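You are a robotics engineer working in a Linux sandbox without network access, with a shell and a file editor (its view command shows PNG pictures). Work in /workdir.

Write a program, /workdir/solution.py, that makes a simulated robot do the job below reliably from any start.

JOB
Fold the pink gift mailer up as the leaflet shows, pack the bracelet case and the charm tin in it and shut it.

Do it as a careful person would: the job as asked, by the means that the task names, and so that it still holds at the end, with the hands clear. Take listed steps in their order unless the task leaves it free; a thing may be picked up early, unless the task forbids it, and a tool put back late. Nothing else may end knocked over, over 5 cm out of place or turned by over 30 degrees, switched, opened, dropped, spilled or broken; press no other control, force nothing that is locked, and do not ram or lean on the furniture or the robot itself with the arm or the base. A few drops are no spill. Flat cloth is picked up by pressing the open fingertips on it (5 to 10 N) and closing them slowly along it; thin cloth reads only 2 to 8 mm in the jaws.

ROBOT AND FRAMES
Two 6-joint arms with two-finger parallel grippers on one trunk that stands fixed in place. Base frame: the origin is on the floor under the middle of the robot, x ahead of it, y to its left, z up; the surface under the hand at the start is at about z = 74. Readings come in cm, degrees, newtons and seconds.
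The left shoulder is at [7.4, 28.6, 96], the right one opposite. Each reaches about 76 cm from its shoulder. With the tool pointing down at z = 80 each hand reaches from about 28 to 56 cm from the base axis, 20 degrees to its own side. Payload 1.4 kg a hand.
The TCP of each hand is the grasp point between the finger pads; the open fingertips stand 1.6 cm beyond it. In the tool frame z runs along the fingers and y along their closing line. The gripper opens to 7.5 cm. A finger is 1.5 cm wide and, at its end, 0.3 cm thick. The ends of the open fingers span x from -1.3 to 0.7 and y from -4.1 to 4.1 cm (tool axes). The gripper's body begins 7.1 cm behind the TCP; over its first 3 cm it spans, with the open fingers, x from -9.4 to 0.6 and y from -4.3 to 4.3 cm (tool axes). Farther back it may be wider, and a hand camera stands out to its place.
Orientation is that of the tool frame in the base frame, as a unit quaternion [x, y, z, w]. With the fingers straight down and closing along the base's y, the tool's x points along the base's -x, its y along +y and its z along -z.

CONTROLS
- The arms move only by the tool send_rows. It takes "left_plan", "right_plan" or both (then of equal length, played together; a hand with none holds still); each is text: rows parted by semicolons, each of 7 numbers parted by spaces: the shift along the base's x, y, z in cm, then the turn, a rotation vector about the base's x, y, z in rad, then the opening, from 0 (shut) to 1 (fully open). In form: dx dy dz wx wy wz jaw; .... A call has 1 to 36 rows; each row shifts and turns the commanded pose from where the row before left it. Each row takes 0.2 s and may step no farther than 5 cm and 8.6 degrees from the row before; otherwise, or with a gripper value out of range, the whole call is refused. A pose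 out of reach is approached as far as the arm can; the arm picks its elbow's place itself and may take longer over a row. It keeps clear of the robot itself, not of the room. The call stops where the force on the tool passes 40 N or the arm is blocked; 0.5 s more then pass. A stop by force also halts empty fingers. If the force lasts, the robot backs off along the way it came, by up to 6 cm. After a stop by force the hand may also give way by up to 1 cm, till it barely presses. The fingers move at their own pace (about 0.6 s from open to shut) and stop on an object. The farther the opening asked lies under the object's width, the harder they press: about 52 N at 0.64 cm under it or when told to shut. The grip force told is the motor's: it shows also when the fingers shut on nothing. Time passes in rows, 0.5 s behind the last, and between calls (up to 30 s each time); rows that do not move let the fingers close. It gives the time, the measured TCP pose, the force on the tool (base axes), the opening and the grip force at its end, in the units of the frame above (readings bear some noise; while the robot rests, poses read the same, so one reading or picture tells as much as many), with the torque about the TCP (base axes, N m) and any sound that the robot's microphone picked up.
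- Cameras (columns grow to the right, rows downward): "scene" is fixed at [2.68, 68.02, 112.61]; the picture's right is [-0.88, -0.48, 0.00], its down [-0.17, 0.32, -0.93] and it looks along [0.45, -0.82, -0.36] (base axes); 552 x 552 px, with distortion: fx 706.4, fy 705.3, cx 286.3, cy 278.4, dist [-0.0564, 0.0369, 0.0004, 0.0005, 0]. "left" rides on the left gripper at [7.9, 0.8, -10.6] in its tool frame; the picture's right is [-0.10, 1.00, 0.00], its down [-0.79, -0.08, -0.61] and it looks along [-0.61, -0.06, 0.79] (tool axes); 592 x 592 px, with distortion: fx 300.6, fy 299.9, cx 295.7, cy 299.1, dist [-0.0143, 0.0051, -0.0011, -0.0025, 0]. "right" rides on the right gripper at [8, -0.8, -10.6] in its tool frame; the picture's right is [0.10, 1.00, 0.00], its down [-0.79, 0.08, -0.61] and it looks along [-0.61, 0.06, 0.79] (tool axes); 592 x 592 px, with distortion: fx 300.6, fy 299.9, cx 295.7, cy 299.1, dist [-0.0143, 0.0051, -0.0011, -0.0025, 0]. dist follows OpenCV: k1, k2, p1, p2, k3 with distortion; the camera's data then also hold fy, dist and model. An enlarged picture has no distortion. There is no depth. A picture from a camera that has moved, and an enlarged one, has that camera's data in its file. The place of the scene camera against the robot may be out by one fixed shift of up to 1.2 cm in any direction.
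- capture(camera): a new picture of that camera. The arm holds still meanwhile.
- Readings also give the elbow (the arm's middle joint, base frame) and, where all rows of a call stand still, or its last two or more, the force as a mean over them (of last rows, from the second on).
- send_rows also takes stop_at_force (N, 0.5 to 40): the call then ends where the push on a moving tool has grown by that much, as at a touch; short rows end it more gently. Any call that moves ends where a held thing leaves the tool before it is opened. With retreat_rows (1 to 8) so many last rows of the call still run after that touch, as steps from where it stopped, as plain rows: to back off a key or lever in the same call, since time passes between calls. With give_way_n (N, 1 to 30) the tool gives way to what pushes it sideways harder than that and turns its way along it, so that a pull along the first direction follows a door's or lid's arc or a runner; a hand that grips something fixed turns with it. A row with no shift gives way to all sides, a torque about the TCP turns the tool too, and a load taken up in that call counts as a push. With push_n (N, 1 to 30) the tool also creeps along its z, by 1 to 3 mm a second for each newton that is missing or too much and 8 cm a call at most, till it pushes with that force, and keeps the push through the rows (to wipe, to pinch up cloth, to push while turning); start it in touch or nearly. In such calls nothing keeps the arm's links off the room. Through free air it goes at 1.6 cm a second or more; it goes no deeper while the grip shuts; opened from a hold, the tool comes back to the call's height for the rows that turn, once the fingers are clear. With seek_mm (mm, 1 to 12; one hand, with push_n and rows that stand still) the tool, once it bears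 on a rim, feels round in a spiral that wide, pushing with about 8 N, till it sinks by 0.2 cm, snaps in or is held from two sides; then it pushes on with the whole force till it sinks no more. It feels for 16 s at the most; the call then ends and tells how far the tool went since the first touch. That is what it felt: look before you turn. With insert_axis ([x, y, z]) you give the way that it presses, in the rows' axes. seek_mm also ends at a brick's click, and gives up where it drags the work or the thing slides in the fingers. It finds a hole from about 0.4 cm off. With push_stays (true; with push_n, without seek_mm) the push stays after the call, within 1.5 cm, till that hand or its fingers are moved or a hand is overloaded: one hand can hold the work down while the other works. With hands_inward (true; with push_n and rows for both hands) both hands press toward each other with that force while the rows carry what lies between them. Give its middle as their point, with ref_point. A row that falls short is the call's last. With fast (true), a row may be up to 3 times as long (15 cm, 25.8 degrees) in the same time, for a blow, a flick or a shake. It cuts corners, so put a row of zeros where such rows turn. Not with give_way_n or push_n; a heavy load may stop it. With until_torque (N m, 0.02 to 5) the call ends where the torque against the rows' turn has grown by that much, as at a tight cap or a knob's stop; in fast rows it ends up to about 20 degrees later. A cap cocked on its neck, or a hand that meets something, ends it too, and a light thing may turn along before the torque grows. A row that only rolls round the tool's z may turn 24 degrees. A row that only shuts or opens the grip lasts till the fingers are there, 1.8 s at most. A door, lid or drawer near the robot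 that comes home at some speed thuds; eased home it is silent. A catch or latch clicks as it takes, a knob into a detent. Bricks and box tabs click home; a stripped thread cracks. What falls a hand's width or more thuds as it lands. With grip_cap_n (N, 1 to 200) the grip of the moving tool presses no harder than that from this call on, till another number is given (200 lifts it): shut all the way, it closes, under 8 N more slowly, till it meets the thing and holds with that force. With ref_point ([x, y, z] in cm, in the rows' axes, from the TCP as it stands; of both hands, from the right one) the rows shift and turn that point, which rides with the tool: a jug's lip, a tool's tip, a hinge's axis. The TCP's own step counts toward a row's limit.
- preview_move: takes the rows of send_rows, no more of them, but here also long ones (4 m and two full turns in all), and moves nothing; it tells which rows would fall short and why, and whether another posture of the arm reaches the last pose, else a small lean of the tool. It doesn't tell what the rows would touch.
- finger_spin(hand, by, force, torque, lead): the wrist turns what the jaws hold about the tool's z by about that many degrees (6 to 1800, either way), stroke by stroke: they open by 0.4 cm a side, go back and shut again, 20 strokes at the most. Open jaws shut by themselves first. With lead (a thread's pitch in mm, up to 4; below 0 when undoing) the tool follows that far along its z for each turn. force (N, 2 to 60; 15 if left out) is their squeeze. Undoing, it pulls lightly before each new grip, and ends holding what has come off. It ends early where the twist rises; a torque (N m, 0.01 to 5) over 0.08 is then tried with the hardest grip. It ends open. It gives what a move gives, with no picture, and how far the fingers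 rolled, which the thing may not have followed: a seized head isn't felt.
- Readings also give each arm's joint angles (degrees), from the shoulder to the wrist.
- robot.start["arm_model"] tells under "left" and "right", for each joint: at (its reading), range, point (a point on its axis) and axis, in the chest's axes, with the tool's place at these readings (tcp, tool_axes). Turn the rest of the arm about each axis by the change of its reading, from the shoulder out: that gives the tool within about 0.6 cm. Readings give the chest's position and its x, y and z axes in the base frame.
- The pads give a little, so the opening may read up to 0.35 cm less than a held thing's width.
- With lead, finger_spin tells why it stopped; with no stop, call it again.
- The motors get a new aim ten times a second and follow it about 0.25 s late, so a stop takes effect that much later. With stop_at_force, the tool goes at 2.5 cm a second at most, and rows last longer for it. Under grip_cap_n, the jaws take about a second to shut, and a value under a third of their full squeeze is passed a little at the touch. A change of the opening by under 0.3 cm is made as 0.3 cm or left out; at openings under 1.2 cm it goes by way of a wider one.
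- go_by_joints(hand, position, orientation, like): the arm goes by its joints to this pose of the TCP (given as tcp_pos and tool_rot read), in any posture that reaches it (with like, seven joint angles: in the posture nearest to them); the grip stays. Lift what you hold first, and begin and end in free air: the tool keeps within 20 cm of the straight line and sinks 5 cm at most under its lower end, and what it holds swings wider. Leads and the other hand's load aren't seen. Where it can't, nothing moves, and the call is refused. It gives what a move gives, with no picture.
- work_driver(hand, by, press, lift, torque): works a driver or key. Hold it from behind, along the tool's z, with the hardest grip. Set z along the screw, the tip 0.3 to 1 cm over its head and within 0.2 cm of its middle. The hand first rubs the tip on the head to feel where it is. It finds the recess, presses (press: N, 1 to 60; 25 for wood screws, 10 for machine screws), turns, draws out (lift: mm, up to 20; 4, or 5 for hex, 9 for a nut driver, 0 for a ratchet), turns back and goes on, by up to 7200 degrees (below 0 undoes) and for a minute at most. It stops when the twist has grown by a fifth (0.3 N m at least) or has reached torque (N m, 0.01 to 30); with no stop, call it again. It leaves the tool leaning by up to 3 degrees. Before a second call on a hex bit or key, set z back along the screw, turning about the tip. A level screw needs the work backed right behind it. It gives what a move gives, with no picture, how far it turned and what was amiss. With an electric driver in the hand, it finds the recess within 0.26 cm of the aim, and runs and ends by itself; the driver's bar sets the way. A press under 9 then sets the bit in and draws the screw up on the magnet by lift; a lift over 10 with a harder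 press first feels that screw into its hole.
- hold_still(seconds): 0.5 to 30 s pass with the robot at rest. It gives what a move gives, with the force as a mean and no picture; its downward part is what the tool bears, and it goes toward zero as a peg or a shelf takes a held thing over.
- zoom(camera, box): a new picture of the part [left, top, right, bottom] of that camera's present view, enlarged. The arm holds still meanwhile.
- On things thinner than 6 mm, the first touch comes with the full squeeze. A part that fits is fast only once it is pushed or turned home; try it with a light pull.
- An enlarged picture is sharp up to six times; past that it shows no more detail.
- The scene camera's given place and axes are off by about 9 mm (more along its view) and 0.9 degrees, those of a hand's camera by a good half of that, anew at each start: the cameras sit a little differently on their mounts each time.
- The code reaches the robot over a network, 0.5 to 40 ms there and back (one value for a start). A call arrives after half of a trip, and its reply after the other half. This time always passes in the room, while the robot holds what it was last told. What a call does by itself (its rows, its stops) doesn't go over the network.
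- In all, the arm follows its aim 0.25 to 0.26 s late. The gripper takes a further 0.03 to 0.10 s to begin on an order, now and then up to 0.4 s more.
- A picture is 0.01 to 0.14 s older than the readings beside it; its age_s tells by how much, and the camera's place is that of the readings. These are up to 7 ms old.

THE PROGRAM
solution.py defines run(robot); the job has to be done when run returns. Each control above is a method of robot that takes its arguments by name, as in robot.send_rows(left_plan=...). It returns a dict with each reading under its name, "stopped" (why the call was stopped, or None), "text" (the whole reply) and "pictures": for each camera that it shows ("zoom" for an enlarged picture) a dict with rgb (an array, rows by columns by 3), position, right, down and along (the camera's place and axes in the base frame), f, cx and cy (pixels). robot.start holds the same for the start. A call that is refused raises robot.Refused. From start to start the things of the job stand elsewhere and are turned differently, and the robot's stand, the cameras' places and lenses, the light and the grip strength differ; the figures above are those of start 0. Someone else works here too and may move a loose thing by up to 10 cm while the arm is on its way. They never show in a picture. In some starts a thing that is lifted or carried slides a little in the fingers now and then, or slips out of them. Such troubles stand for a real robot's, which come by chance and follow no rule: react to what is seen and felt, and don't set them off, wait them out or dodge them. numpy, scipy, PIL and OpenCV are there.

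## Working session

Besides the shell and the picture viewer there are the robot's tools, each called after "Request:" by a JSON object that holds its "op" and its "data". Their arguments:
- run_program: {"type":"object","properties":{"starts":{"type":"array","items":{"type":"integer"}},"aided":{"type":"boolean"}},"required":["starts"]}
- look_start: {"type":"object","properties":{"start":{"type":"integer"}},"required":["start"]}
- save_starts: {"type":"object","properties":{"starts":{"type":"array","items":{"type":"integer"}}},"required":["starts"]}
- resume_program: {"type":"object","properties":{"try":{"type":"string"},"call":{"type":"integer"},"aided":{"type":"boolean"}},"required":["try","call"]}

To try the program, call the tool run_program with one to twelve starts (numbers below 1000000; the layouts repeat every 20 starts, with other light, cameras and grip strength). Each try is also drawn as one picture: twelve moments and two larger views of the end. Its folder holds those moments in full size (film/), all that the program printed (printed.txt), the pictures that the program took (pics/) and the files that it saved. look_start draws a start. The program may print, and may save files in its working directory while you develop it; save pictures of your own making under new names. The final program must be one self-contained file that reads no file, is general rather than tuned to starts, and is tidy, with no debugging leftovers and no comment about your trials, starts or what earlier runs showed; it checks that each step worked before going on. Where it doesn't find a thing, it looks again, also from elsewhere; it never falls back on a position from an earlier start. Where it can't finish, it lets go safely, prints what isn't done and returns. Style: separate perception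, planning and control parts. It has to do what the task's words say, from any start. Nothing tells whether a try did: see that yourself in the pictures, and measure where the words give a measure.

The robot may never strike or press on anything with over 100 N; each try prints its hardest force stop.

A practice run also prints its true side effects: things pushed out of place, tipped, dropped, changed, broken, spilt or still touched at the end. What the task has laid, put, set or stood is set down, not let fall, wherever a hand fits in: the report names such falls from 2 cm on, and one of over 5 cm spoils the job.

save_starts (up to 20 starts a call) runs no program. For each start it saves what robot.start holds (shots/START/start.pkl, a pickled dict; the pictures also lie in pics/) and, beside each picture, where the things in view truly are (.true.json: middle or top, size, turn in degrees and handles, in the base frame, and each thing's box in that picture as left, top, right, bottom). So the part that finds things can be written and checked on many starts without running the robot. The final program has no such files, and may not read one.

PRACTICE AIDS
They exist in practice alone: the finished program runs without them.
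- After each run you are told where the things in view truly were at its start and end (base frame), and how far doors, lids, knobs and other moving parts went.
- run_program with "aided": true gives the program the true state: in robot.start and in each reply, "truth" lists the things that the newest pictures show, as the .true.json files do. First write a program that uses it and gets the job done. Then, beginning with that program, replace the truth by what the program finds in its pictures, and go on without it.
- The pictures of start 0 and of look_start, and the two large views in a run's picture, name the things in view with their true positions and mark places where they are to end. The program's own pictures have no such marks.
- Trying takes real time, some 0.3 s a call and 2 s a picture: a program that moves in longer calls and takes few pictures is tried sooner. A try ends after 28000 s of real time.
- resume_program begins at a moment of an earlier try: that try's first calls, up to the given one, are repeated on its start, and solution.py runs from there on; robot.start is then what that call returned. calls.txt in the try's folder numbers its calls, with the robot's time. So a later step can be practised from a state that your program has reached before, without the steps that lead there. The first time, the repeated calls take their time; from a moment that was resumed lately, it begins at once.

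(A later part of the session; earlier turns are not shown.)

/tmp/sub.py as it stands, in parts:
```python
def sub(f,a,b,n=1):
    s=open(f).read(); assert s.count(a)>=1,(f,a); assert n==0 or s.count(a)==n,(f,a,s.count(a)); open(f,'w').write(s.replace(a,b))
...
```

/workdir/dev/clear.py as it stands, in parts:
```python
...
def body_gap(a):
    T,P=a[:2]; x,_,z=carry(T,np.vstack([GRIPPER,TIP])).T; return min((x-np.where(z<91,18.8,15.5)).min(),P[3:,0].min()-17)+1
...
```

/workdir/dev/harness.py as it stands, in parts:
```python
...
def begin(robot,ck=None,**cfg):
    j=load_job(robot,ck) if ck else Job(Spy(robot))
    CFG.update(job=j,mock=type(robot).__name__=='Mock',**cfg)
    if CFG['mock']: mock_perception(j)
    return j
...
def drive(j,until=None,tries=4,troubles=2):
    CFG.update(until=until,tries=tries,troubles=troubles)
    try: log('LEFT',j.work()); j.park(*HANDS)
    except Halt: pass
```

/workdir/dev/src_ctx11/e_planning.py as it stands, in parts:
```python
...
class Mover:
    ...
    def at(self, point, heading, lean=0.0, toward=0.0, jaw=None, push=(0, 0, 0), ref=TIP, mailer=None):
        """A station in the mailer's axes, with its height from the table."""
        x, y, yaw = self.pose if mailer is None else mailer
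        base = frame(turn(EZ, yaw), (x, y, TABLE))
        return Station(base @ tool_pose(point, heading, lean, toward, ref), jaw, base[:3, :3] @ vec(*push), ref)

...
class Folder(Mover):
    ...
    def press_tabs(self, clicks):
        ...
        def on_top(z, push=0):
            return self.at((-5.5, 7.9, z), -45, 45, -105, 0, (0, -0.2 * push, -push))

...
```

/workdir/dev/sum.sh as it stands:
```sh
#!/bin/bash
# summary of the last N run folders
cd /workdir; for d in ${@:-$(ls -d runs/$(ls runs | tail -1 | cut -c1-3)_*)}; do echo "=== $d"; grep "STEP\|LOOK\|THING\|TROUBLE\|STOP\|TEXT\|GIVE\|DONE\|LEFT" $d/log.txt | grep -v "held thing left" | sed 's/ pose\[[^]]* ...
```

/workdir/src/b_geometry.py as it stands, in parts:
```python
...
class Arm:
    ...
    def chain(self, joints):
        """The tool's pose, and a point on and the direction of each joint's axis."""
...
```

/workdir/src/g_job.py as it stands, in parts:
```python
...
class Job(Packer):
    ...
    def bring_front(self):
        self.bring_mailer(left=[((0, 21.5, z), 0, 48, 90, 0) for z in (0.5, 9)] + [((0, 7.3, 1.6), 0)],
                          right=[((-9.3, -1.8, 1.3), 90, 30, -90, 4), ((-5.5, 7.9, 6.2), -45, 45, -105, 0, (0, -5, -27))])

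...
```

```bash
cd /workdir; cp -r src dev/src_ctx12; cat dev/mock.py; cat /tmp/sol_mock.py; cat /tmp/q.py; diff dev/src_ctx11/b_geometry.py src/b_geometry.py; diff dev/src_ctx11/d_control.py src/d_control.py
```

```text
"""Dry run of solution.py on a purely kinematic robot (blank pictures): catches crashes and reach faults."""
import sys,os,pickle,json,runpy
sys.path.insert(0,'/workdir/dev')
from harness import *
from clear import *
CONTROL=[None]
_play=Control.play
def play(self,*a,**k): CONTROL[0]=self; return _play(self,*a,**k)
Control.play=play
class Mock:
    class Refused(Exception): pass
    def __init__(s,i,ck=None):
        s.start=pickle.load(open(f'/workdir/shots/{i}/start.pkl','rb')); T={}
        for c in ['scene','left','right']:
            for t in json.load(open(f'/workdir/shots/{i}/pics/000_{c}.true.json'))['things']: T[t['name']]=t
        s.start['truth']=list(T.values()); s.cur={k:v for k,v in s.start.items() if k!='pictures'}
        s.arms={h:Arm(s.start['arm_model'][h],np.array(s.start['chest position'])) for h in HANDS}
        s.mount={h:invert(s.pose(h))@Picture(s.start['pictures'][h],h,0,0,0).pose for h in HANDS}
        if ck:
            s.start['truth']=[]
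            o=pickle.load(open(ck,'rb'))['obj']; c=getattr(o,'control',o); s.cur={k:v for k,v in c.reading.items() if k not in('pictures','truth')}
        s.cur['text']=''; s.cur['stopped']=None; s.P={h:s.pose(h) for h in HANDS}
    def pose(s,h): return frame(Rotation.from_quat(s.cur[h+'_tool_rot']).as_matrix(),s.cur[h+'_tcp_pos'])
    def send_rows(s,left_plan=None,right_plan=None,**kw):
        s.cur=dict(s.cur); s.k=getattr(s,'k',0)+1
        R={h:np.array([[float(v) for v in r.split()] for r in pl.split(';')]) for h,pl in (('left',left_plan),('right',right_plan)) if pl}
        q={h:np.array(s.cur[h+'_joint angles'])[JOINTS] for h in HANDS}; n=len(next(iter(R.values()))); assert n<=36; G=[]
        for k in range(n):
            for h in R:
                r=R[h][k]; assert np.linalg.norm(r[:3])<=5 and np.degrees(np.linalg.norm(r[3:6]))<=8.6 and 0<=r[6]<=1,r
                s.P[h]=frame(cv2.Rodrigues(r[3:6])[0]@s.P[h][:3,:3],s.P[h][:3,3]+r[:3]); q[h]=s.arms[h].solve(s.P[h],q[h])
            C={h:s.arms[h].chain(q[h]) for h in HANDS}
            G.append((hand_gap(C['left'],C['right']),min(body_gap(C[h]) for h in R),min(np.vstack(hull(C[h][0],0)[1:])[:,2].min() for h in R)-TABLE,min(stand_gap(C[h],CFG['job'].room) for h in R)))
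        G=np.min(G,0)
        if (G<(4.0,1.0,0.7,0.0)).any():
            fr=[f for f in traceback.extract_stack() if '/src/' in f.filename and 'control' not in f.filename and f.name not in ('work','<lambda>')]
            print('CLOSE call',s.k,list(R),'hands %.1f body %.1f table %.1f stand %.1f'%tuple(G),' > '.join('%s:%d'%(f.name,f.lineno) for f in fr))
        for h in R:
            s.cur[h+'_tcp_pos']=s.P[h][:3,3].tolist(); s.cur[h+'_tool_rot']=Rotation.from_matrix(s.P[h][:3,:3]).as_quat().tolist()
            s.cur[h+'_joint angles']=np.insert(q[h],2,0).tolist(); s.cur[h+'_grip_width']=R[h][-1,6]*7.5
            s.cur.pop(h+'_mean force',None); st=CONTROL[0].station[h]; s.cur[h+'_force']=list(-st.push+(0,0,10*(not st.push.any() and any(f.name=='feel_down' for f in traceback.extract_stack()))))
            if any(f.name=='lift_edge' for f in traceback.extract_stack()): s.cur[h+'_grip_width']=max(6.5,s.cur[h+'_grip_width'])
        s.cur['t']+=0.2*n+0.5
        return s.cur
    def hold_still(s,seconds): return s.cur
    def go_by_joints(s,hand,**k): s.P[hand]=s.pose(hand); return s.cur
    def capture(s,camera):
        p=dict(s.start['pictures'][camera]); p['rgb']=p['rgb']*0+100
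        if camera!='scene':
            T=s.P[camera]@s.mount[camera]; p.update(position=T[:3,3],right=T[:3,0],down=T[:3,1],along=T[:3,2])
        return dict(text='',stopped=None,pictures={camera:p,'zoom':p})
    def zoom(s,camera,box): return s.capture(camera)
if __name__=='__main__':
    sys.argv[2:]=[os.path.abspath(a) for a in sys.argv[2:]]; D=os.environ.get('MOCKDIR','/tmp/mock'); os.makedirs(D,exist_ok=True); os.chdir(D)
    START=int(sys.argv[1]); runpy.run_path(os.environ.get('SOL','/workdir/solution.py'))['run'](Mock(int(sys.argv[1]),sys.argv[2] if len(sys.argv)>2 else None)); print('mock ok')
import sys,re; sys.path.insert(0,'/workdir/dev')
from harness import *
def run(robot): drive(begin(robot),tries=5,troubles=4)
import sys; sys.path.insert(0,'/workdir/dev')
from harness import *
j=pickle.load(open('/workdir/runs/065_start0/ck_763.pkl','rb'))['obj']; c=j.control
h='right'; now=c.station[h]; print(c.aimed[h],c.joints(h),now.point, j.travel_height())
st=j.raised(h,now,j.travel_height()+3); print(st.point,c.crowding(h,st))
for s,q in c.rows(h,[st],3.0,False): print(s.point,q,carry(c.estimate.correction(h,q)@c.arms[h].chain(q)[0],TIP))
print(c.arms[h].limits.T)
142a143,147
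> LEVER = 15.0        # the length, in cm, that counts as much as a turn of one radian
> 
> 
> def pose_error(goal, pose):
>     return np.r_[goal[:3, 3] - pose[:3, 3], LEVER * turn_vector(goal[:3, :3] @ pose[:3, :3].T)]
164,166c169,174
<     def solve(self, goal, seed, margin=1.5):
<         """Joint angles for a tool pose, and by how much they miss it."""
<         joints = np.array(seed, float)
---
>     def allowed(self, joints):
>         return np.clip(joints, self.limits[:, 0] + 1.5, self.limits[:, 1] - 1.5)
> 
>     def solve(self, goal, seed, offsets=0.0):
>         """The joint angles that bring the tool to a pose, or as near to it as their ranges allow."""
>         joints = self.allowed(seed)
168,169c176,177
<             pose, points, axes = self.chain(joints)
<             miss = np.r_[goal[:3, 3] - pose[:3, 3], 15 * turn_vector(goal[:3, :3] @ pose[:3, :3].T)]
---
>             pose, points, axes = self.chain(joints + offsets)
>             miss = pose_error(goal, pose)
172,176c180,188
<             jacobian = np.vstack([np.cross(axes, pose[:3, 3] - points).T, 15 * axes.T])
<             step = np.degrees(jacobian.T @ np.linalg.solve(jacobian @ jacobian.T + 0.5 * np.eye(6), miss))
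<             step *= min(1.0, 25 / np.abs(step).max())
<             moved = np.clip(joints + step, self.limits[:, 0] + margin, self.limits[:, 1] - margin)
<             if np.abs(moved - joints).max() < 0.002:
---
>             jacobian = np.vstack([np.cross(axes, pose[:3, 3] - points).T, LEVER * axes.T])
>             for _ in range(3):
>                 step = np.degrees(jacobian.T @ np.linalg.solve(jacobian @ jacobian.T + 0.5 * np.eye(6), miss))
>                 stuck = (self.allowed(joints + step) == joints) & jacobian.any(0)
>                 if not stuck.any():
>                     break
>                 jacobian[:, stuck] = 0
>             joints, before = self.allowed(joints + step * min(1.0, 25 / (np.abs(step).max() + 1e-9))), joints
>             if np.abs(joints - before).max() < 0.002:
178,179c190
<             joints = moved
<         return joints, np.linalg.norm(miss)
---
>         return joints
100,102c100,101
<             true, _ = arm.solve(goal, seed + offsets, margin=-8)
<             seed, change = true - offsets, np.abs(true - offsets - seed).max()
<             if change < 4:
---
>             seed, before = arm.solve(goal, seed, offsets), seed
>             if np.abs(seed - before).max() < 4:
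104c103
<         pose, points, axes = arm.chain(true)
---
>         pose, points, axes = arm.chain(seed + offsets)
106,110c105,107
<         joints = seed + torque * (SERVO_GIVE + self.estimate.sag(hand))
<         allowed = np.clip(joints, arm.limits[:, 0] + 1.5, arm.limits[:, 1] - 1.5)
<         reached = arm.chain(true + allowed - joints)[0]
<         miss = np.r_[goal[:3, 3] - reached[:3, 3], 15 * turn_vector(goal[:3, :3] @ reached[:3, :3].T)]
<         return allowed, np.linalg.norm(miss)
---
>         give = torque * (SERVO_GIVE + self.estimate.sag(hand))
>         joints = arm.allowed(seed + give)
>         return joints, np.linalg.norm(pose_error(goal, arm.chain(joints - give + offsets)[0]))
175a173,179
>     def start_afresh(self, fault):
>         """After a stop, the arms are told to be where they stand."""
>         for hand in HANDS:
>             self.rebase(hand, self.station[hand].jaw)
>         self.adrift.update(HANDS)
>         self.overloads += "force" in fault
> 
186,189c190
<             for hand in HANDS:
<                 self.rebase(hand, self.station[hand].jaw)
<             self.adrift.update(HANDS)
<             self.overloads += "force" in fault
---
>             self.start_afresh(fault)
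225c226
<             joints = arm.solve(frame(None, shift * EX) @ pose, joints)[0]
---
>             joints = arm.solve(frame(None, shift * EX) @ pose, joints)
232c233
<             if hand in self.adrift:
---
>             if hand in self.adrift or np.linalg.norm((self.read_pose(hand) - self.sent[hand])[:3, 3]) > 2.5:
250a252,254
>         if fault := self.reading["stopped"]:
>             self.start_afresh(fault)
>             raise Trouble(f"a wait was cut short: {fault}")
```

```bash
cd /workdir; cat dev/clear.py; cat > /tmp/q1.py <<'E'
import sys; sys.path.insert(0,'/workdir/dev')
from harness import *
from clear import *
for i in range(20):
    s=pickle.load(open(f'/workdir/shots/{i}/start.pkl','rb'))
    arms={h:Arm(s['arm_model'][h],np.array(s['chest position'])) for h in HANDS}
    print(i,[ (np.round(s[h+'_tcp_pos']),round(body_gap(arms[h].chain(np.array(s[h+'_joint angles'])[JOINTS])),1)) for h in HANDS])
E
python3 /tmp/q1.py
```

```text
from harness import *
X=[-5.69,-8.76,2.9,3.48,3.92,0.07,5.48,4.84,4.05]
def seg(a,b,n=14): return a+(b-a)*np.linspace(0,1,n)[:,None]
def balls(T,P,x=X):
    a=carry(T,(x[0],0,x[1])); b=carry(T,(x[2],0,x[3]))
    return np.vstack([np.c_[seg(a,b),np.linspace(x[4],x[5],14)],np.c_[seg(P[2],P[3]),np.full(14,x[6])],np.c_[seg(P[3],P[4],5),np.full(5,x[7])],np.c_[seg(P[4],P[5],4),np.full(4,x[8])]])
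def hand_gap(a,b):
    A,C=balls(*a[:2]),balls(*b[:2]); return (np.linalg.norm(A[:,None,:3]-C[None,:,:3],axis=2)-A[:,3:]-C[None,:,3]).min()
def body_gap(a):
    T,P=a[:2]; x,_,z=carry(T,np.vstack([GRIPPER,TIP])).T; return min((x-np.where(z<91,18.8,15.5)).min(),P[3:,0].min()-17)+1
def stand_gap(a,room):
    T,P=a[:2]; return -room.overlap(np.vstack([carry(T,np.vstack([GRIPPER,TIP,TIP])),0.3*P[2]+0.7*P[3],P[3:5]]),GIRTHS) if room else 9
def hull(T,jaw):
    """corner points of fingers, body and camera"""
    p=[FINGER_HULL*(1,s,1)+(0,s*jaw/2,0) for s in (1,-1)]
    p=[np.c_[q[:,0],np.clip(q[:,1],-4.3,4.3),np.minimum(q[:,2],1.6)] for q in p]
    body=[(x,y,z) for x in (-9.4,0.6) for y in (-4.3,4.3) for z in (-7.1,-10.1)]
    cam=[(x,y,z) for x in (6,11) for y in (-3,3) for z in (-9,-13)]
    return carry(T,np.vstack(p)),carry(T,body),carry(T,cam)
if __name__=='__main__':
    out,arms=pickle.load(open('/workdir/runs/010_start14/probe.pkl','rb')); g=[]
    for kind,k,p,why,lp,lq,j in out:
        if k is None or 'body' not in why or k<1: continue
        q,m=arms['right'].solve(p,arms['right'].rest)
        if m<0.1: g.append(body_gap(arms['right'].chain(q)))
    print(np.percentile(g,[0,5,25,50,75,95,100]))
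0 [(array([27.,  5., 95.]), np.float64(3.5)), (array([ 36., -26.,  95.]), np.float64(12.4))]
1 [(array([ 20.,  52., 102.]), np.float64(-3.4)), (array([ 30., -39.,  95.]), np.float64(6.6))]
2 [(array([32., 10., 95.]), np.float64(8.4)), (array([ 30., -15., 102.]), np.float64(6.4))]
3 [(array([31., 12., 95.]), np.float64(7.8)), (array([ 34., -51.,  95.]), np.float64(10.2))]
4 [(array([33.,  8., 95.]), np.float64(8.9)), (array([ 32., -54.,  95.]), np.float64(8.1))]
5 [(array([32.,  9., 95.]), np.float64(8.6)), (array([ 31., -13.,  95.]), np.float64(7.5))]
6 [(array([36., 17., 95.]), np.float64(12.1)), (array([ 32., -11.,  95.]), np.float64(8.0))]
7 [(array([28., 43., 98.]), np.float64(4.5)), (array([ 33., -22.,  97.]), np.float64(9.2))]
8 [(array([31., 13., 95.]), np.float64(7.4)), (array([ 29., -16.,  98.]), np.float64(5.7))]
9 [(array([26.,  7., 99.]), np.float64(2.9)), (array([ 28., -57.,  95.]), np.float64(4.6))]
10 [(array([ 28.,  18., 101.]), np.float64(4.8)), (array([27., -3., 99.]), np.float64(3.7))]
11 [(array([32., 11., 99.]), np.float64(8.0)), (array([ 36., -24.,  95.]), np.float64(12.7))]
12 [(array([ 31.,  13., 100.]), np.float64(7.4)), (array([ 34., -51.,  95.]), np.float64(10.3))]
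13 [(array([27.,  4., 97.]), np.float64(3.6)), (array([ 27., -58.,  95.]), np.float64(3.6))]
14 [(array([35., 18., 95.]), np.float64(11.8)), (array([ 30., -14., 100.]), np.float64(6.6))]
15 [(array([32., 11., 95.]), np.float64(8.1)), (array([ 30., -14.,  99.]), np.float64(6.8))]
16 [(array([30., 14., 99.]), np.float64(6.6)), (array([ 35., -49.,  95.]), np.float64(11.8))]
17 [(array([35., 19., 95.]), np.float64(11.2)), (array([ 26.,  -8., 101.]), np.float64(2.6))]
18 [(array([24., 48., 98.]), np.float64(0.9)), (array([ 28., -44.,  95.]), np.float64(4.2))]
19 [(array([31., 25., 95.]), np.float64(7.2)), (array([ 30., -39.,  95.]), np.float64(6.5))]
```

```bash
cd /workdir; cat dev/sub.py; cat dev/sum2.sh; ls runs | tail -8; grep -n -E "press_tabs|TEXT|STEP #4" runs/065_start5/log.txt | head -60 | cut -c1-200
```

```text
def sub(f,a,b,n=1):
    s=open(f).read(); assert s.count(a)>=1,(f,a); assert n==0 or s.count(a)==n,(f,a,s.count(a)); open(f,'w').write(s.replace(a,b))
def between(f,a,b,new):
    s=open(f).read(); i=s.index(a); k=s.index(b,i); open(f,'w').write(s[:i]+new+s[k:])
A,G,P,C,E,K,J=['/workdir/src/'+n for n in ('a_head.py','b_geometry.py','c_perception.py','d_control.py','e_planning.py','f_packing.py','g_job.py')]
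#!/bin/bash
# short summary: no pose errors, only changed hinges
cd /workdir; dev/sum.sh "$@" | sed -E 's/ err\[[^]]*\]//g; s/ R=[0-9]\([^)]*\)//g; s/ I=[0-9]\([^)]*\)//g; s/fold the //; s/ t=[0-9]+//; s/THING (#[0-9]+) (bracelet|charm) /\1 /g; s/work:[0-9]+ > //; s/stopped in row [0-9]+ //; s/a move was cut short: //; s/the force on the tool passed its limit at//; s/\(the readings[^[]*//; s/ \|#[0-9]+( \|)/ |\1/g; s/\(([+-][01]\.[0-9]\??)\)//g' | grep -v "^Could\|^Backing" | cut -c1-${W:-420}
064_start43
064_start7
065_start0
065_start2
065_start27
065_start5
065_start6
065_start8
384:STEP #416 roll the front wall  t=702 [36.9  5.8 -1.8]
406:  #438 press_tabs:413  r[-5.2 1.8 10.9] lag[0.1 -0.1 -0.1] F[0. 1. 3.] | 
407:  #439 press_tabs:414  r[-6. 7.8 8. ] lag[-0.5 -0.1 0. ] F[-3. -4. 2.] | 
408:  #440 press_tabs:415  r[-5.6 7.9 6.7] lag[-0.1 -0. 0.2] F[1. 0. 4.] | 
409:  #441 press_tabs:417  r[-5.8 7.7 5.9] lag[-0.3 -0.2 -0.3] F[-1. 1. 16.] | R=60 I=119
410:  #442 press_tabs:418  l[0.1 7.2 2.1] lag[0.1 -0.1 0.1] F[-7. 2. 1.] w1.29 g2 box 37.7 5.9 74.2 y-2 t0 | R=62 I=112 nS=88
411:  #443 press_tabs:421  l[0.1 7.3 2.1] lag[0.1 -0. 0.1] F[4. -2. 1.] w0.87 g23 | R=65 I=115
412:  #444 press_tabs:422  l[0. 7.5 1.8] lag[0. 0.2 0.2] F[2. -1. 22.] w0.87 g23 | R=66 I=114 fS=88
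413:  #445 press_tabs:417  r[-6. 7.5 5.4] lag[-0.5 -0.4 -0.8] F[-3. 0. 20.] | R=68 I=112
414:  #446 press_tabs:418  l[0.1 7.4 1.9] lag[0.1 0.1 -0.1] F[2. -0. -4.] w1.27 g0 | I=110
415:  #447 press_tabs:421  l[0.1 7.3 1.9] lag[0.1 0. -0.1] F[1. -1. -0.] w0.87 g24 | R=70
416:  #448 press_tabs:422  l[0.1 7.5 1.7] lag[0.1 0.2 0.1] F[-1. 0. 17.] w0.87 g24 | R=71
417:  #449 press_tabs:417  r[-6.1 7.2 5. ] lag[-0.6 -0.7 -1.2] F[1. 8. 19.] | R=72 I=108
418:  #450 press_tabs:418  l[0.2 7.4 1.9] lag[0.2 0.1 -0.1] F[1. -1. -3.] w1.29 g0 | R=74 I=105
419:  #451 press_tabs:421  l[0.1 7.3 1.9] lag[0.1 0. -0.1] F[0. -0. -1.] w0.93 g8 | 
420:  #452 press_tabs:422  l[0.2 7.4 1.3] lag[0.2 0.1 -0.3] F[-0. -1. 12.] w0.93 g9 | R=76
421:  #453 press_tabs:417  r[-6.1 7.2 4.9] lag[-0.6 -0.7 -1.3] F[-0. 7. 20.] | 
422:  #454 press_tabs:418  l[0.1 7.4 1.8] lag[0.1 0.1 -0.2] F[1. -0. -4.] w1.33 g0 | I=103
423:  #455 press_tabs:421  l[0.1 7.3 1.8] lag[0.1 -0. -0.2] F[1. -1. -1.] w0.89 g22 | R=77
424:  #456 press_tabs:422  l[0.1 7.4 1.5] lag[0.1 0.1 -0.1] F[1. -1. 18.] w0.89 g22 | 
425:  #457 press_tabs:417  r[-6.2 7.1 4.7] lag[-0.7 -0.8 -1.5] F[-1. 7. 24.] | 
426:  #458 press_tabs:418  l[0.2 7.3 1.8] lag[0.2 0. -0.2] F[0. -0. -3.] w1.29 g0 | I=102
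427:  #459 press_tabs:421  l[0.2 7.3 1.8] lag[0.2 -0. -0.2] F[-5. 1. -1.] w0.93 g7 | R=78
428:  #460 press_tabs:422  l[0.2 7.3 1.1] lag[0.2 0. -0.5] F[-0. -1. 10.] w0.95 g9 | 
429:  #461 press_tabs:417  r[-6.2 7.1 4.7] lag[-0.7 -0.8 -1.5] F[-2. 3. 24.] | 
430:  #462 press_tabs:418  l[0.1 7.4 1.8] lag[0.1 0.1 -0.2] F[1. -1. -4.] w1.29 g0 | 
431:  #463 press_tabs:421  l[0.2 7.3 1.9] lag[0.2 -0. -0.1] F[-5. 2. -0.] w0.93 g7 | 
432:  #464 press_tabs:422  l[0.2 7.4 1.3] lag[0.2 0.1 -0.3] F[-1. -0. 11.] w0.95 g7 | 
433:  #465 press_tabs:417  r[-6.2 7. 4.6] lag[-0.7 -0.9 -1.6] F[2. 6. 24.] | 
434:  #466 press_tabs:418  l[0.1 7.3 1.9] lag[0.1 0. -0.1] F[1. -0. -3.] w1.33 g0 | 
435:  #467 press_tabs:421  l[0.2 7.3 1.9] lag[0.2 0. -0.1] F[1. -1. -1.] w0.89 g22 | 
436:  #468 press_tabs:422  l[0.2 7.3 1.6] lag[0.2 0. 0. ] F[-1. -0. 17.] w0.89 g22 | 
437:  #469 press_tabs:417  r[-6.1 7.1 4.6] lag[-0.6 -0.8 -1.6] F[-3. 2. 25.] | 
438:  #470 press_tabs:418  l[0.1 7.3 1.8] lag[0.1 0. -0.2] F[1. -0. -3.] w1.29 g0 | 
439:  #471 press_tabs:421  l[0.1 7.2 1.8] lag[0.1 -0.1 -0.2] F[-5. 2. -1.] w0.93 g7 | 
440:  #472 press_tabs:422  l[0.2 7.3 1.3] lag[0.2 0. -0.3] F[-2. 0. 11.] w0.93 g8 | 
441:  #473 press_tabs:417  r[-6.1 7.1 4.6] lag[-0.6 -0.8 -1.6] F[-2. 2. 25.] | 
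442:  #474 press_tabs:418  l[0.2 7.3 1.9] lag[0.2 0. -0.1] F[3. -2. -3.] w1.31 g0 box 37.8 5.8 74.2 y-1 t0 | 
443:  #475 press_tabs:421  l[0.2 7.3 1.9] lag[0.2 -0. -0.1] F[1. -1. -0.] w0.91 g12 | 
444:  #476 press_tabs:422  l[0.2 7.3 1.5] lag[0.2 0. -0.1] F[1. -2. 15.] w0.91 g12 | 
445:  #477 press_tabs:426  r[-4.8 -0. 11. ] lag[0.4 0.1 -0. ] F[4. 4. -2.] | 
455:STEP #487 fold the far front ear  t=822 [37.3  5.8 -1.8]
689:  #727 press_tabs:413  r[-5.4 1.7 10.7] lag[0. -0.2 -0.3] F[0. -0. 2.] | fFE=121
690:  #728 press_tabs:414  r[-5.8 7.8 7.9] lag[-0.3 -0.1 -0.1] F[-3. -4. 2.] | F=71
691:  #729 press_tabs:415  r[-5.7 7.9 6.6] lag[-0.2 -0. 0.1] F[-1. -2. 6.] | 
692:  #730 press_tabs:417  r[-6. 7.7 6. ] lag[-0.5 -0.2 -0.2] F[-3. -4. 21.] | R=12 fFE=120
693:  #731 press_tabs:418  l[0.2 6.6 2.5] lag[0.2 -0.7 0.5] F[6. -1. 11.] w5.28 g50 | R=11
694:  #732 press_tabs:421  l[0.2 6.6 2.4] lag[0.2 -0.7 0.4] F[1. -0. 9.] w5.34 g13 | F=70 R=15 I=102 fFE=118
695:  #733 press_tabs:422  l[0.1 6.7 1.8] lag[0.1 -0.6 0.2] F[-2. 1. 24.] w5.32 g8 box 38.1 5.2 74.1 y-3 t0 | R=16 I=101 nS=89
696:  #734 press_tabs:417  r[-6.1 7.5 5.6] lag[-0.6 -0.4 -0.6] F[-2. -3. 21.] | 
697:  #735 press_tabs:418  l[0.1 6.7 2. ] lag[0.1 -0.6 -0. ] F[5. -1. 3.] w5.22 g47 | R=12 I=105 fFE=116
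698:  #736 press_tabs:421  l[0.1 6.8 2. ] lag[0.1 -0.5 0. ] F[-3. 1. 2.] w5.26 g13 | F=69 R=16 I=102
699:  #737 press_tabs:422  l[0.1 6.7 1.8] lag[0.1 -0.6 0.2] F[-1. 2. 22.] w5.26 g14 | fFE=116
700:  #738 press_tabs:417  r[-6.3 7.3 5. ] lag[-0.8 -0.6 -1.2] F[3. 8. 23.] | 
701:  #739 press_tabs:418  l[0. 6.7 2. ] lag[0. -0.6 0. ] F[5. -1. 1.] w5.22 g49 | R=13 I=105
702:  #740 press_tabs:421  l[0. 6.8 2. ] lag[0. -0.5 0. ] F[-3. 1. 0.] w5.26 g14 | R=16 I=102 fFE=114
703:  #741 press_tabs:422  l[-0. 6.7 1.7] lag[-0. -0.6 0.1] F[-1. 1. 23.] w5.28 g14 | 
704:  #742 press_tabs:417  r[-6.2 7.2 4.9] lag[-0.7 -0.7 -1.3] F[1. 6. 23.] | 
705:  #743 press_tabs:418  l[0. 6.7 2. ] lag[0. -0.6 -0. ] F[-6. 3. 1.] w5.21 g48 | R=13 I=105 fFE=114
706:  #744 press_tabs:421  l[0. 6.7 2. ] lag[0. -0.6 -0. ] F[-7. 4. 0.] w5.24 g18 | R=15 I=103
```

```bash
cd /workdir; python3 - <<'E'
import sys; sys.path.insert(0,'dev')
from sub import *
sub(E,"self.at((-5.5, 7.9, z), -45, 45, -105, 0, (0, -0.2 * push, -push))","self.at((-5.5, 8.3, z), -48, 50, -102, 0, (0, -0.2 * push, -push))")
sub(J,"((-5.5, 7.9, 6.2), -45, 45, -105, 0, (0, -5, -27))","((-5.5, 8.3, 6.2), -48, 50, -102, 0, (0, -5, -27))")
E
cat > solution.py <<'E'
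import sys,re; sys.path.insert(0,'/workdir/dev')
from harness import *
def run(robot): drive(begin(robot,'/workdir/runs/065_start5/ck_416.pkl',override=False),until='far',tries=5,troubles=4)
E
```

```text
(no output)
```

Request:
{"op": "resume_program", "data": {"try": "065_start5", "call": 416, "aided": true}}

```text
start 5: the program ran to its end; ended at 780 s after 45 calls; force stops 1, the hardest at 40 N; side effects: none; picture: runs/066_start5/film.png
truly, at the start (base frame, cm): pink gift mailer middle [36.6, 1.1, 74.1], turned 158.0 degrees; bracelet case middle [42.3, -43.4, 74.9], turned 80.0 degrees; pink gift mailer inside top [36.5, 1.0, 74.3], turned 158.0 degrees; charm tin middle [35.3, 30.6, 74.8], turned 37.0 degrees; pink gift mailer back wall middle [32.6, -8.6, 74.1], turned to -0.0 degrees (shut 90.0, open 0.0); pink gift mailer lid middle [28.9, -17.9, 74.1], turned to 0.0 degrees (shut 90.0, open 0.0); pink gift mailer right front ear middle [29.8, 15.0, 74.1], turned to -0.0 degrees (shut 90.0, open 0.0); pink gift mailer right side middle [25.9, 5.5, 74.1], turned to -0.0 degrees (shut 90.0, open 0.0); pink gift mailer front wall middle [40.6, 10.9, 74.1], turned to -0.0 degrees (shut 90.0, open 0.0); pink gift mailer wall top middle [41.8, 13.8, 74.1], turned to -0.0 degrees (shut 90.0, open 0.0); pink gift mailer left lid wing middle [38.4, -22.1, 74.1], turned to 0.0 degrees (shut 90.0, open 0.0); pink gift mailer right lid wing middle [19.1, -14.3, 74.1], turned to 0.0 degrees (shut 90.0, open 0.0); pink gift mailer left back ear middle [43.4, -12.7, 74.1], turned to 0.0 degrees (shut 90.0, open 0.0); pink gift mailer right back ear middle [22.1, -4.0, 74.1], turned to 0.0 degrees (shut 90.0, open 0.0); pink gift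 mailer inner wall middle [42.9, 16.8, 74.1], turned to -0.0 degrees (shut 90.0, open 0.0); pink gift mailer lid flap middle [25.3, -26.7, 74.1], turned to 0.0 degrees (shut 90.0, open 0.0)
truly, at the end (base frame, cm): pink gift mailer middle [37.7, 5.9, 74.1], turned 178.0 degrees; bracelet case middle [42.3, -43.4, 74.9], turned 80.0 degrees; pink gift mailer inside top [37.7, 5.8, 74.3], turned 178.0 degrees; charm tin middle [35.4, 35.6, 74.8], turned 37.0 degrees; pink gift mailer wall top middle [38.0, 13.3, 79.9], turned to 84.0 degrees (shut 90.0, open 0.0); pink gift mailer right back ear middle [31.7, -1.0, 77.1], turned to 94.4 degrees (shut 90.0, open 0.0); pink gift mailer left back ear middle [43.2, -1.7, 77.1], turned to 88.7 degrees (shut 90.0, open 0.0); pink gift mailer right side middle [29.0, 6.2, 77.0], turned to 88.9 degrees (shut 90.0, open 0.0); pink gift mailer left side middle [46.4, 5.6, 77.0], turned to 88.9 degrees (shut 90.0, open 0.0); pink gift mailer inner wall middle [38.0, 12.9, 77.1], turned to 95.3 degrees (shut 90.0, open 0.0); pink gift mailer front wall middle [38.0, 13.6, 77.0], turned to 89.5 degrees (shut 90.0, open 0.0); pink gift mailer back wall middle [37.4, -4.6, 74.1], turned to -0.0 degrees (shut 90.0, open 0.0); pink gift mailer right front ear middle [32.2, 13.5, 77.1], turned to 89.6 degrees (shut 90.0, open 0.0); pink gift mailer left front ear middle [43.8, 13.1, 77.1], turned to 89.6 degrees (shut 90.0, open 0.0); pink gift mailer lid middle [37.0, -14.6, 74.1], turned to 0.0 degrees (shut 90.0, open 0.0); pink gift mailer right lid wing middle [26.6, -14.5, 74.2], turned to 0.3 degrees (shut 90.0, open 0.0)
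truly, parts that move: pink gift mailer back wall turns from 90 (shut) to 0 (open) degrees: -0 at the start, -1.6 to 0.3 on the way, -0 at the end; pink gift mailer lid turns from 90 (shut) to 0 (open) degrees: 0 at the start, -0.6 to 0.1 on the way, 0 at the end; pink gift mailer right front ear turns from 90 (shut) to 0 (open) degrees: -0 at the start, -8.5 to 162.7 on the way, 89.6 at the end; pink gift mailer right side turns from 90 (shut) to 0 (open) degrees: -0 at the start, -0 to 138.9 on the way, 88.9 at the end; pink gift mailer front wall turns from 90 (shut) to 0 (open) degrees: -0 at the start, -0.2 to 90.7 on the way, 89.5 at the end; pink gift mailer wall top turns from 90 (shut) to 0 (open) degrees: -0 at the start, -0 to 84 on the way, 84 at the end; pink gift mailer left lid wing turns from 90 (shut) to 0 (open) degrees: 0 at the start, 0 to 0.2 on the way, 0.2 at the end; pink gift mailer right lid wing turns from 90 (shut) to 0 (open) degrees: 0 at the start, 0 to 0.4 on the way, 0.3 at the end
```

```bash
cd /workdir; grep -E "press_tabs|TEXT|STEP|STOP|TROUBLE|LOOK" runs/066_start5/log.txt | cut -c1-170
```

```text
STEP #416 roll the front wall  t=0 [36.9  5.8 -1.8]
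  #438 press_tabs:413  e-1.3/0.0 r[-5.3 2.1 10.8] lag[0.1 -0.2 -0.2] F[-1. 1. 4.] | 
  #439 press_tabs:414  e-1.3/-0.9 r[-5.9 8.2 8. ] lag[-0.4 -0.1 -0. ] F[-3. -3. 3.] | 
  #440 press_tabs:415  e-1.3/-1.0 r[-5.8 8.2 6.6] lag[-0.3 -0.1 0.1] F[-4. -3. 4.] | 
  #441 press_tabs:417  e-1.3/-1.2 r[-6. 8. 6.] lag[-0.5 -0.3 -0.2] F[-3. -2. 19.] | R=62 I=118
  #442 press_tabs:418  l[0.1 7.2 2.2] lag[0.1 -0.1 0.2] F[-5. 3. 2.] w1.31 g1 | R=67 I=108 nS=88
  #443 press_tabs:421  l[0.1 7.3 2.2] lag[0.1 0. 0.2] F[1. 0. 2.] w0.87 g32 | R=68 I=112 fS=88
  #444 press_tabs:422  l[-0.1 7.5 1.9] lag[-0.1 0.2 0.3] F[1. -0. 24.] w0.87 g32 | 
  #445 press_tabs:417  e-1.3/-0.7 r[-6.2 7.8 5.5] lag[-0.7 -0.5 -0.7] F[-2. -4. 22.] | R=71 I=109
  TEXT 446 heard: click, click
  #446 press_tabs:418  l[0.1 7.4 1.9] lag[0.1 0.1 -0.1] F[1. 0. -3.] w1.27 g1 | F=90 R=83 I=96
  #447 press_tabs:421  l[0.1 7.4 1.9] lag[0.1 0.1 -0.1] F[1. -0. -0.] w0.89 g28 | 
  #448 press_tabs:422  l[0.1 7.5 1.6] lag[0.1 0.2 0. ] F[-3. 2. 18.] w0.89 g28 | R=84
  #449 press_tabs:417  e-1.3/-0.1 r[-6.3 7.5 4.8] lag[-0.8 -0.8 -1.4] F[2. 5. 22.] box 37.7 5.9 74.2 y-2 t0 | 
  #450 press_tabs:418  l[0.1 7.4 1.9] lag[0.1 0.1 -0.1] F[0. 0. -3.] w1.29 g0 | I=95 B=-0
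  #451 press_tabs:425  e-1.3/0.1 r[-6.4 7.4 4.7] lag[-0.9 -0.9 -1.5] F[0. 2. 28.] | 
  #452 press_tabs:426  e-1.3/-1.4 r[-4.8 0.4 11. ] lag[0.5 0.1 -0. ] F[2. 3. -3.] | 
LOOK #461 right ok pose[37.1  5.9 -2.2] err[-0.6  0.  -0.2] R=84(+2.7) I=95(-2.6) fBE=89(+0.2) nBE=94(-0.5)
STEP #461 fold the far back ear  t=780 [37.1  5.9 -2.2]
```

```bash
cd /workdir; cat runs/0[3-6]*/log.txt | grep -o "heard:.*" | sort | uniq -c; grep -l "heard: click$" runs/0[3-6]*/log.txt | head; sed -n 455,470p runs/065_start5/log.txt | cut -c1-200; ls runs/065_start5/look_4*
```

```text
     23 heard: click, click
STEP #487 fold the far front ear  t=822 [37.3  5.8 -1.8]
  #488 park:115  r[-7. -44. 18.1] lag[-0.1 -0. 0.1] F[4. -1. 1.] | 
  #489 come_over:107  l[4. 1.1 12.1] lag[0. 0.1 0.2] F[-3. 1. 0.] w1.50 g0 | 
  #490 slide_mailer:145  l[3.8 1.2 2.3] lag[-0.2 0.2 0.4] F[-0. 1. 2.] | 
  #491 slide_mailer:146  l[4.1 0.9 1.8] lag[-0.1 0.1 0.2] F[-7. 3. 2.] | 
  #492 slide_mailer:147  l[4.1 1.1 1.6] lag[0.1 0.1 0.3] F[0. -1. 2.] | 
  #493 slide_mailer:147  l[4. 1.1 1.4] lag[0. 0.1 0.4] F[-0. -1. 1.] | 
  #494 slide_mailer:147  l[4.1 1.1 1. ] lag[0.1 0.1 0.3] F[-1. 1. 2.] | 
  #495 slide_mailer:147  l[4.1 1.1 0.7] lag[0.1 0.1 0.3] F[-1. 1. 2.] | 
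  #496 slide_mailer:147  l[4. 1.1 0.4] lag[0. 0.1 0.3] F[-3. 2. 3.] | 
  #497 slide_mailer:147  l[4. 1.1 0.3] lag[0. 0.1 0.5] F[-3. 1. 7.] | 
  #498 slide_mailer:147  l[4. 1.2 0.2] lag[0. 0.2 0.7] F[-1. 1. 10.] | 
  #499 slide_mailer:147  l[4. 1.2 0.2] lag[0. 0.2 -0.2] F[-5. 2. 12.] | 
  #500 come_over:107  r[-6.8 -26. 11.8] lag[-0.3 -0.2 -0.1] F[4. 2. -0.] | R=75 I=104
  #501 slide_mailer:145  r[-7. -26. 2.2] lag[-0.5 -0.2 0.3] F[-0. -0. 1.] | 
  #502 slide_mailer:146  r[-6.2 -25.7 1.8] lag[-0.1 -0.1 0.1] F[-4. -1. 2.] | 
runs/065_start5/look_416.pkl
runs/065_start5/look_487.pkl
```

```bash
cd /workdir; grep -n "locked\|closed\|TRAY\|COVER\|clicks" src/*.py | cut -c1-170; cat dev/regress.py | head -40; ls runs/*/shut_*.pkl
```

```text
src/b_geometry.py:117:TRAY = ("front", "roll", "inner", "far side", "near side", "far front ear", "near front ear")
src/b_geometry.py:119:COVER = ("back", "lid", "flap", "far wing", "near wing")
src/c_perception.py:601:        for hinge in COVER:
src/d_control.py:42:        self.clicks = self.overloads = 0
src/d_control.py:67:    def count_clicks(self):
src/d_control.py:68:        self.clicks += " ".join(re.findall(r"heard:.*", self.reading["text"])).count("click")
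src/d_control.py:156:        self.count_clicks()
src/d_control.py:251:        self.count_clicks()
src/e_planning.py:58:        self.locked = False
src/e_planning.py:59:        self.closed = False
src/e_planning.py:167:                if self.angle(hinge) > 45 and not (self.locked and hinge in TRAY)}
src/e_planning.py:189:                free = self.angle(hinge) > 3 and not (self.locked and hinge in TRAY)
src/e_planning.py:191:            self.closed = self.angle("lid") > 70 and self.estimate.shows_shut(pictures)
src/e_planning.py:192:            if self.closed or self.estimate.track(pictures, self.unsure):
src/e_planning.py:234:            if angle > 3 and not (self.locked and hinge in TRAY):
src/e_planning.py:406:    def press_tabs(self, clicks):
src/e_planning.py:419:            if control.clicks > clicks and push > 25:
src/e_planning.py:423:        while control.clicks > clicks and control.force("right")[2] < 27 and push < 42:
src/g_job.py:50:                             holder: [((side * 9.2 * (not self.locked), -end * 4.4, 4.0), end * 90, 35, -end * 90, 4)]})
src/g_job.py:103:            if self.locked:
src/g_job.py:115:        clicks = self.control.clicks
src/g_job.py:119:                self.press_tabs(clicks)
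src/g_job.py:123:                self.locked = self.control.clicks > clicks
src/g_job.py:124:                if self.locked:
src/g_job.py:125:                    for hinge, angle in zip(TRAY, (90, 87, 93, 89, 89, 90, 90)):
src/g_job.py:164:        anyhow = dict(zip(COVER, ((10, 94), (0, 94), (40, 100), (20, 100), (20, 100))))
src/g_job.py:180:            for hinge in COVER:
src/g_job.py:195:        if not self.locked and self.angle("inner") < 4:
src/g_job.py:202:                for end, word, least in ((1, "front", 81), (-1, "back", 89 if self.locked else 70)):
src/g_job.py:205:            if not self.locked:
src/g_job.py:215:        return None if self.closed else ("shut the lid", self.shut)
"""Replay saved looks: python3 dev/regress.py files; prints hinge errors over 4 degrees."""
import os; os.environ['OMP_NUM_THREADS']=os.environ['OPENBLAS_NUM_THREADS']='1'
import sys; sys.path.insert(0,'/workdir/dev')
from harness import *
import harness, multiprocessing as mp
cv2.setNumThreads(1)
def one(f):
    d=pickle.load(open(f,'rb')); T=d['T']
    if 'pink gift mailer' not in T or 'back' in d['changed'] and d['changed']['back'][1]>50: return f,None,[]
    e=Estimate(d['arms']); e.mean,e.cov=d['pre'][0].copy(),d['pre'][1].copy(); ch={h:(a,min(b,104 if 'ear' in h else 102)) for h,(a,b) in d['changed'].items()}
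    locked=e.angles['front']>80
    if os.environ.get('EARS') and d['pictures'][0].hand=='left' and not d['changed']:
        for h in EARS:
            if e.angles[h]>45 and not (locked and h in TRAY): ch[h]=(e.angles[h]-32,min(e.angles[h]+10,102))
    ok=harness._track(e,d['pictures'],ch)
    return f,ok,[(h,T[h]['now'],e.angles[h]-T[h]['now']) for h in ch if h in T and h in d['fresh']]
if __name__=='__main__':
    R=mp.Pool(2).map(one,sys.argv[1:],4); E={}
    for f,ok,errs in R:
        bad=[(SH[h],round(a),round(x,1)) for h,a,x in errs if abs(x)>4]
        if ok is False or bad: print(f[5:],'' if ok else 'FAILED',bad)
        for h,a,x in errs: E.setdefault(h.replace('far ','').replace('near ','')+(' low' if a<30 else ''),[]).append(x)
    for h,x in E.items(): print(h,len(x),np.percentile(x,[0,10,50,90,100]).round(1))
runs/063_start11/shut_1226.pkl
runs/063_start12/shut_763.pkl
runs/063_start4/shut_845.pkl
runs/064_start17/shut_872.pkl
runs/064_start19/shut_716.pkl
runs/064_start43/shut_1219.pkl
runs/064_start7/shut_1059.pkl
runs/065_start0/shut_924.pkl
runs/065_start2/shut_924.pkl
runs/065_start27/shut_978.pkl
runs/065_start8/shut_714.pkl
```

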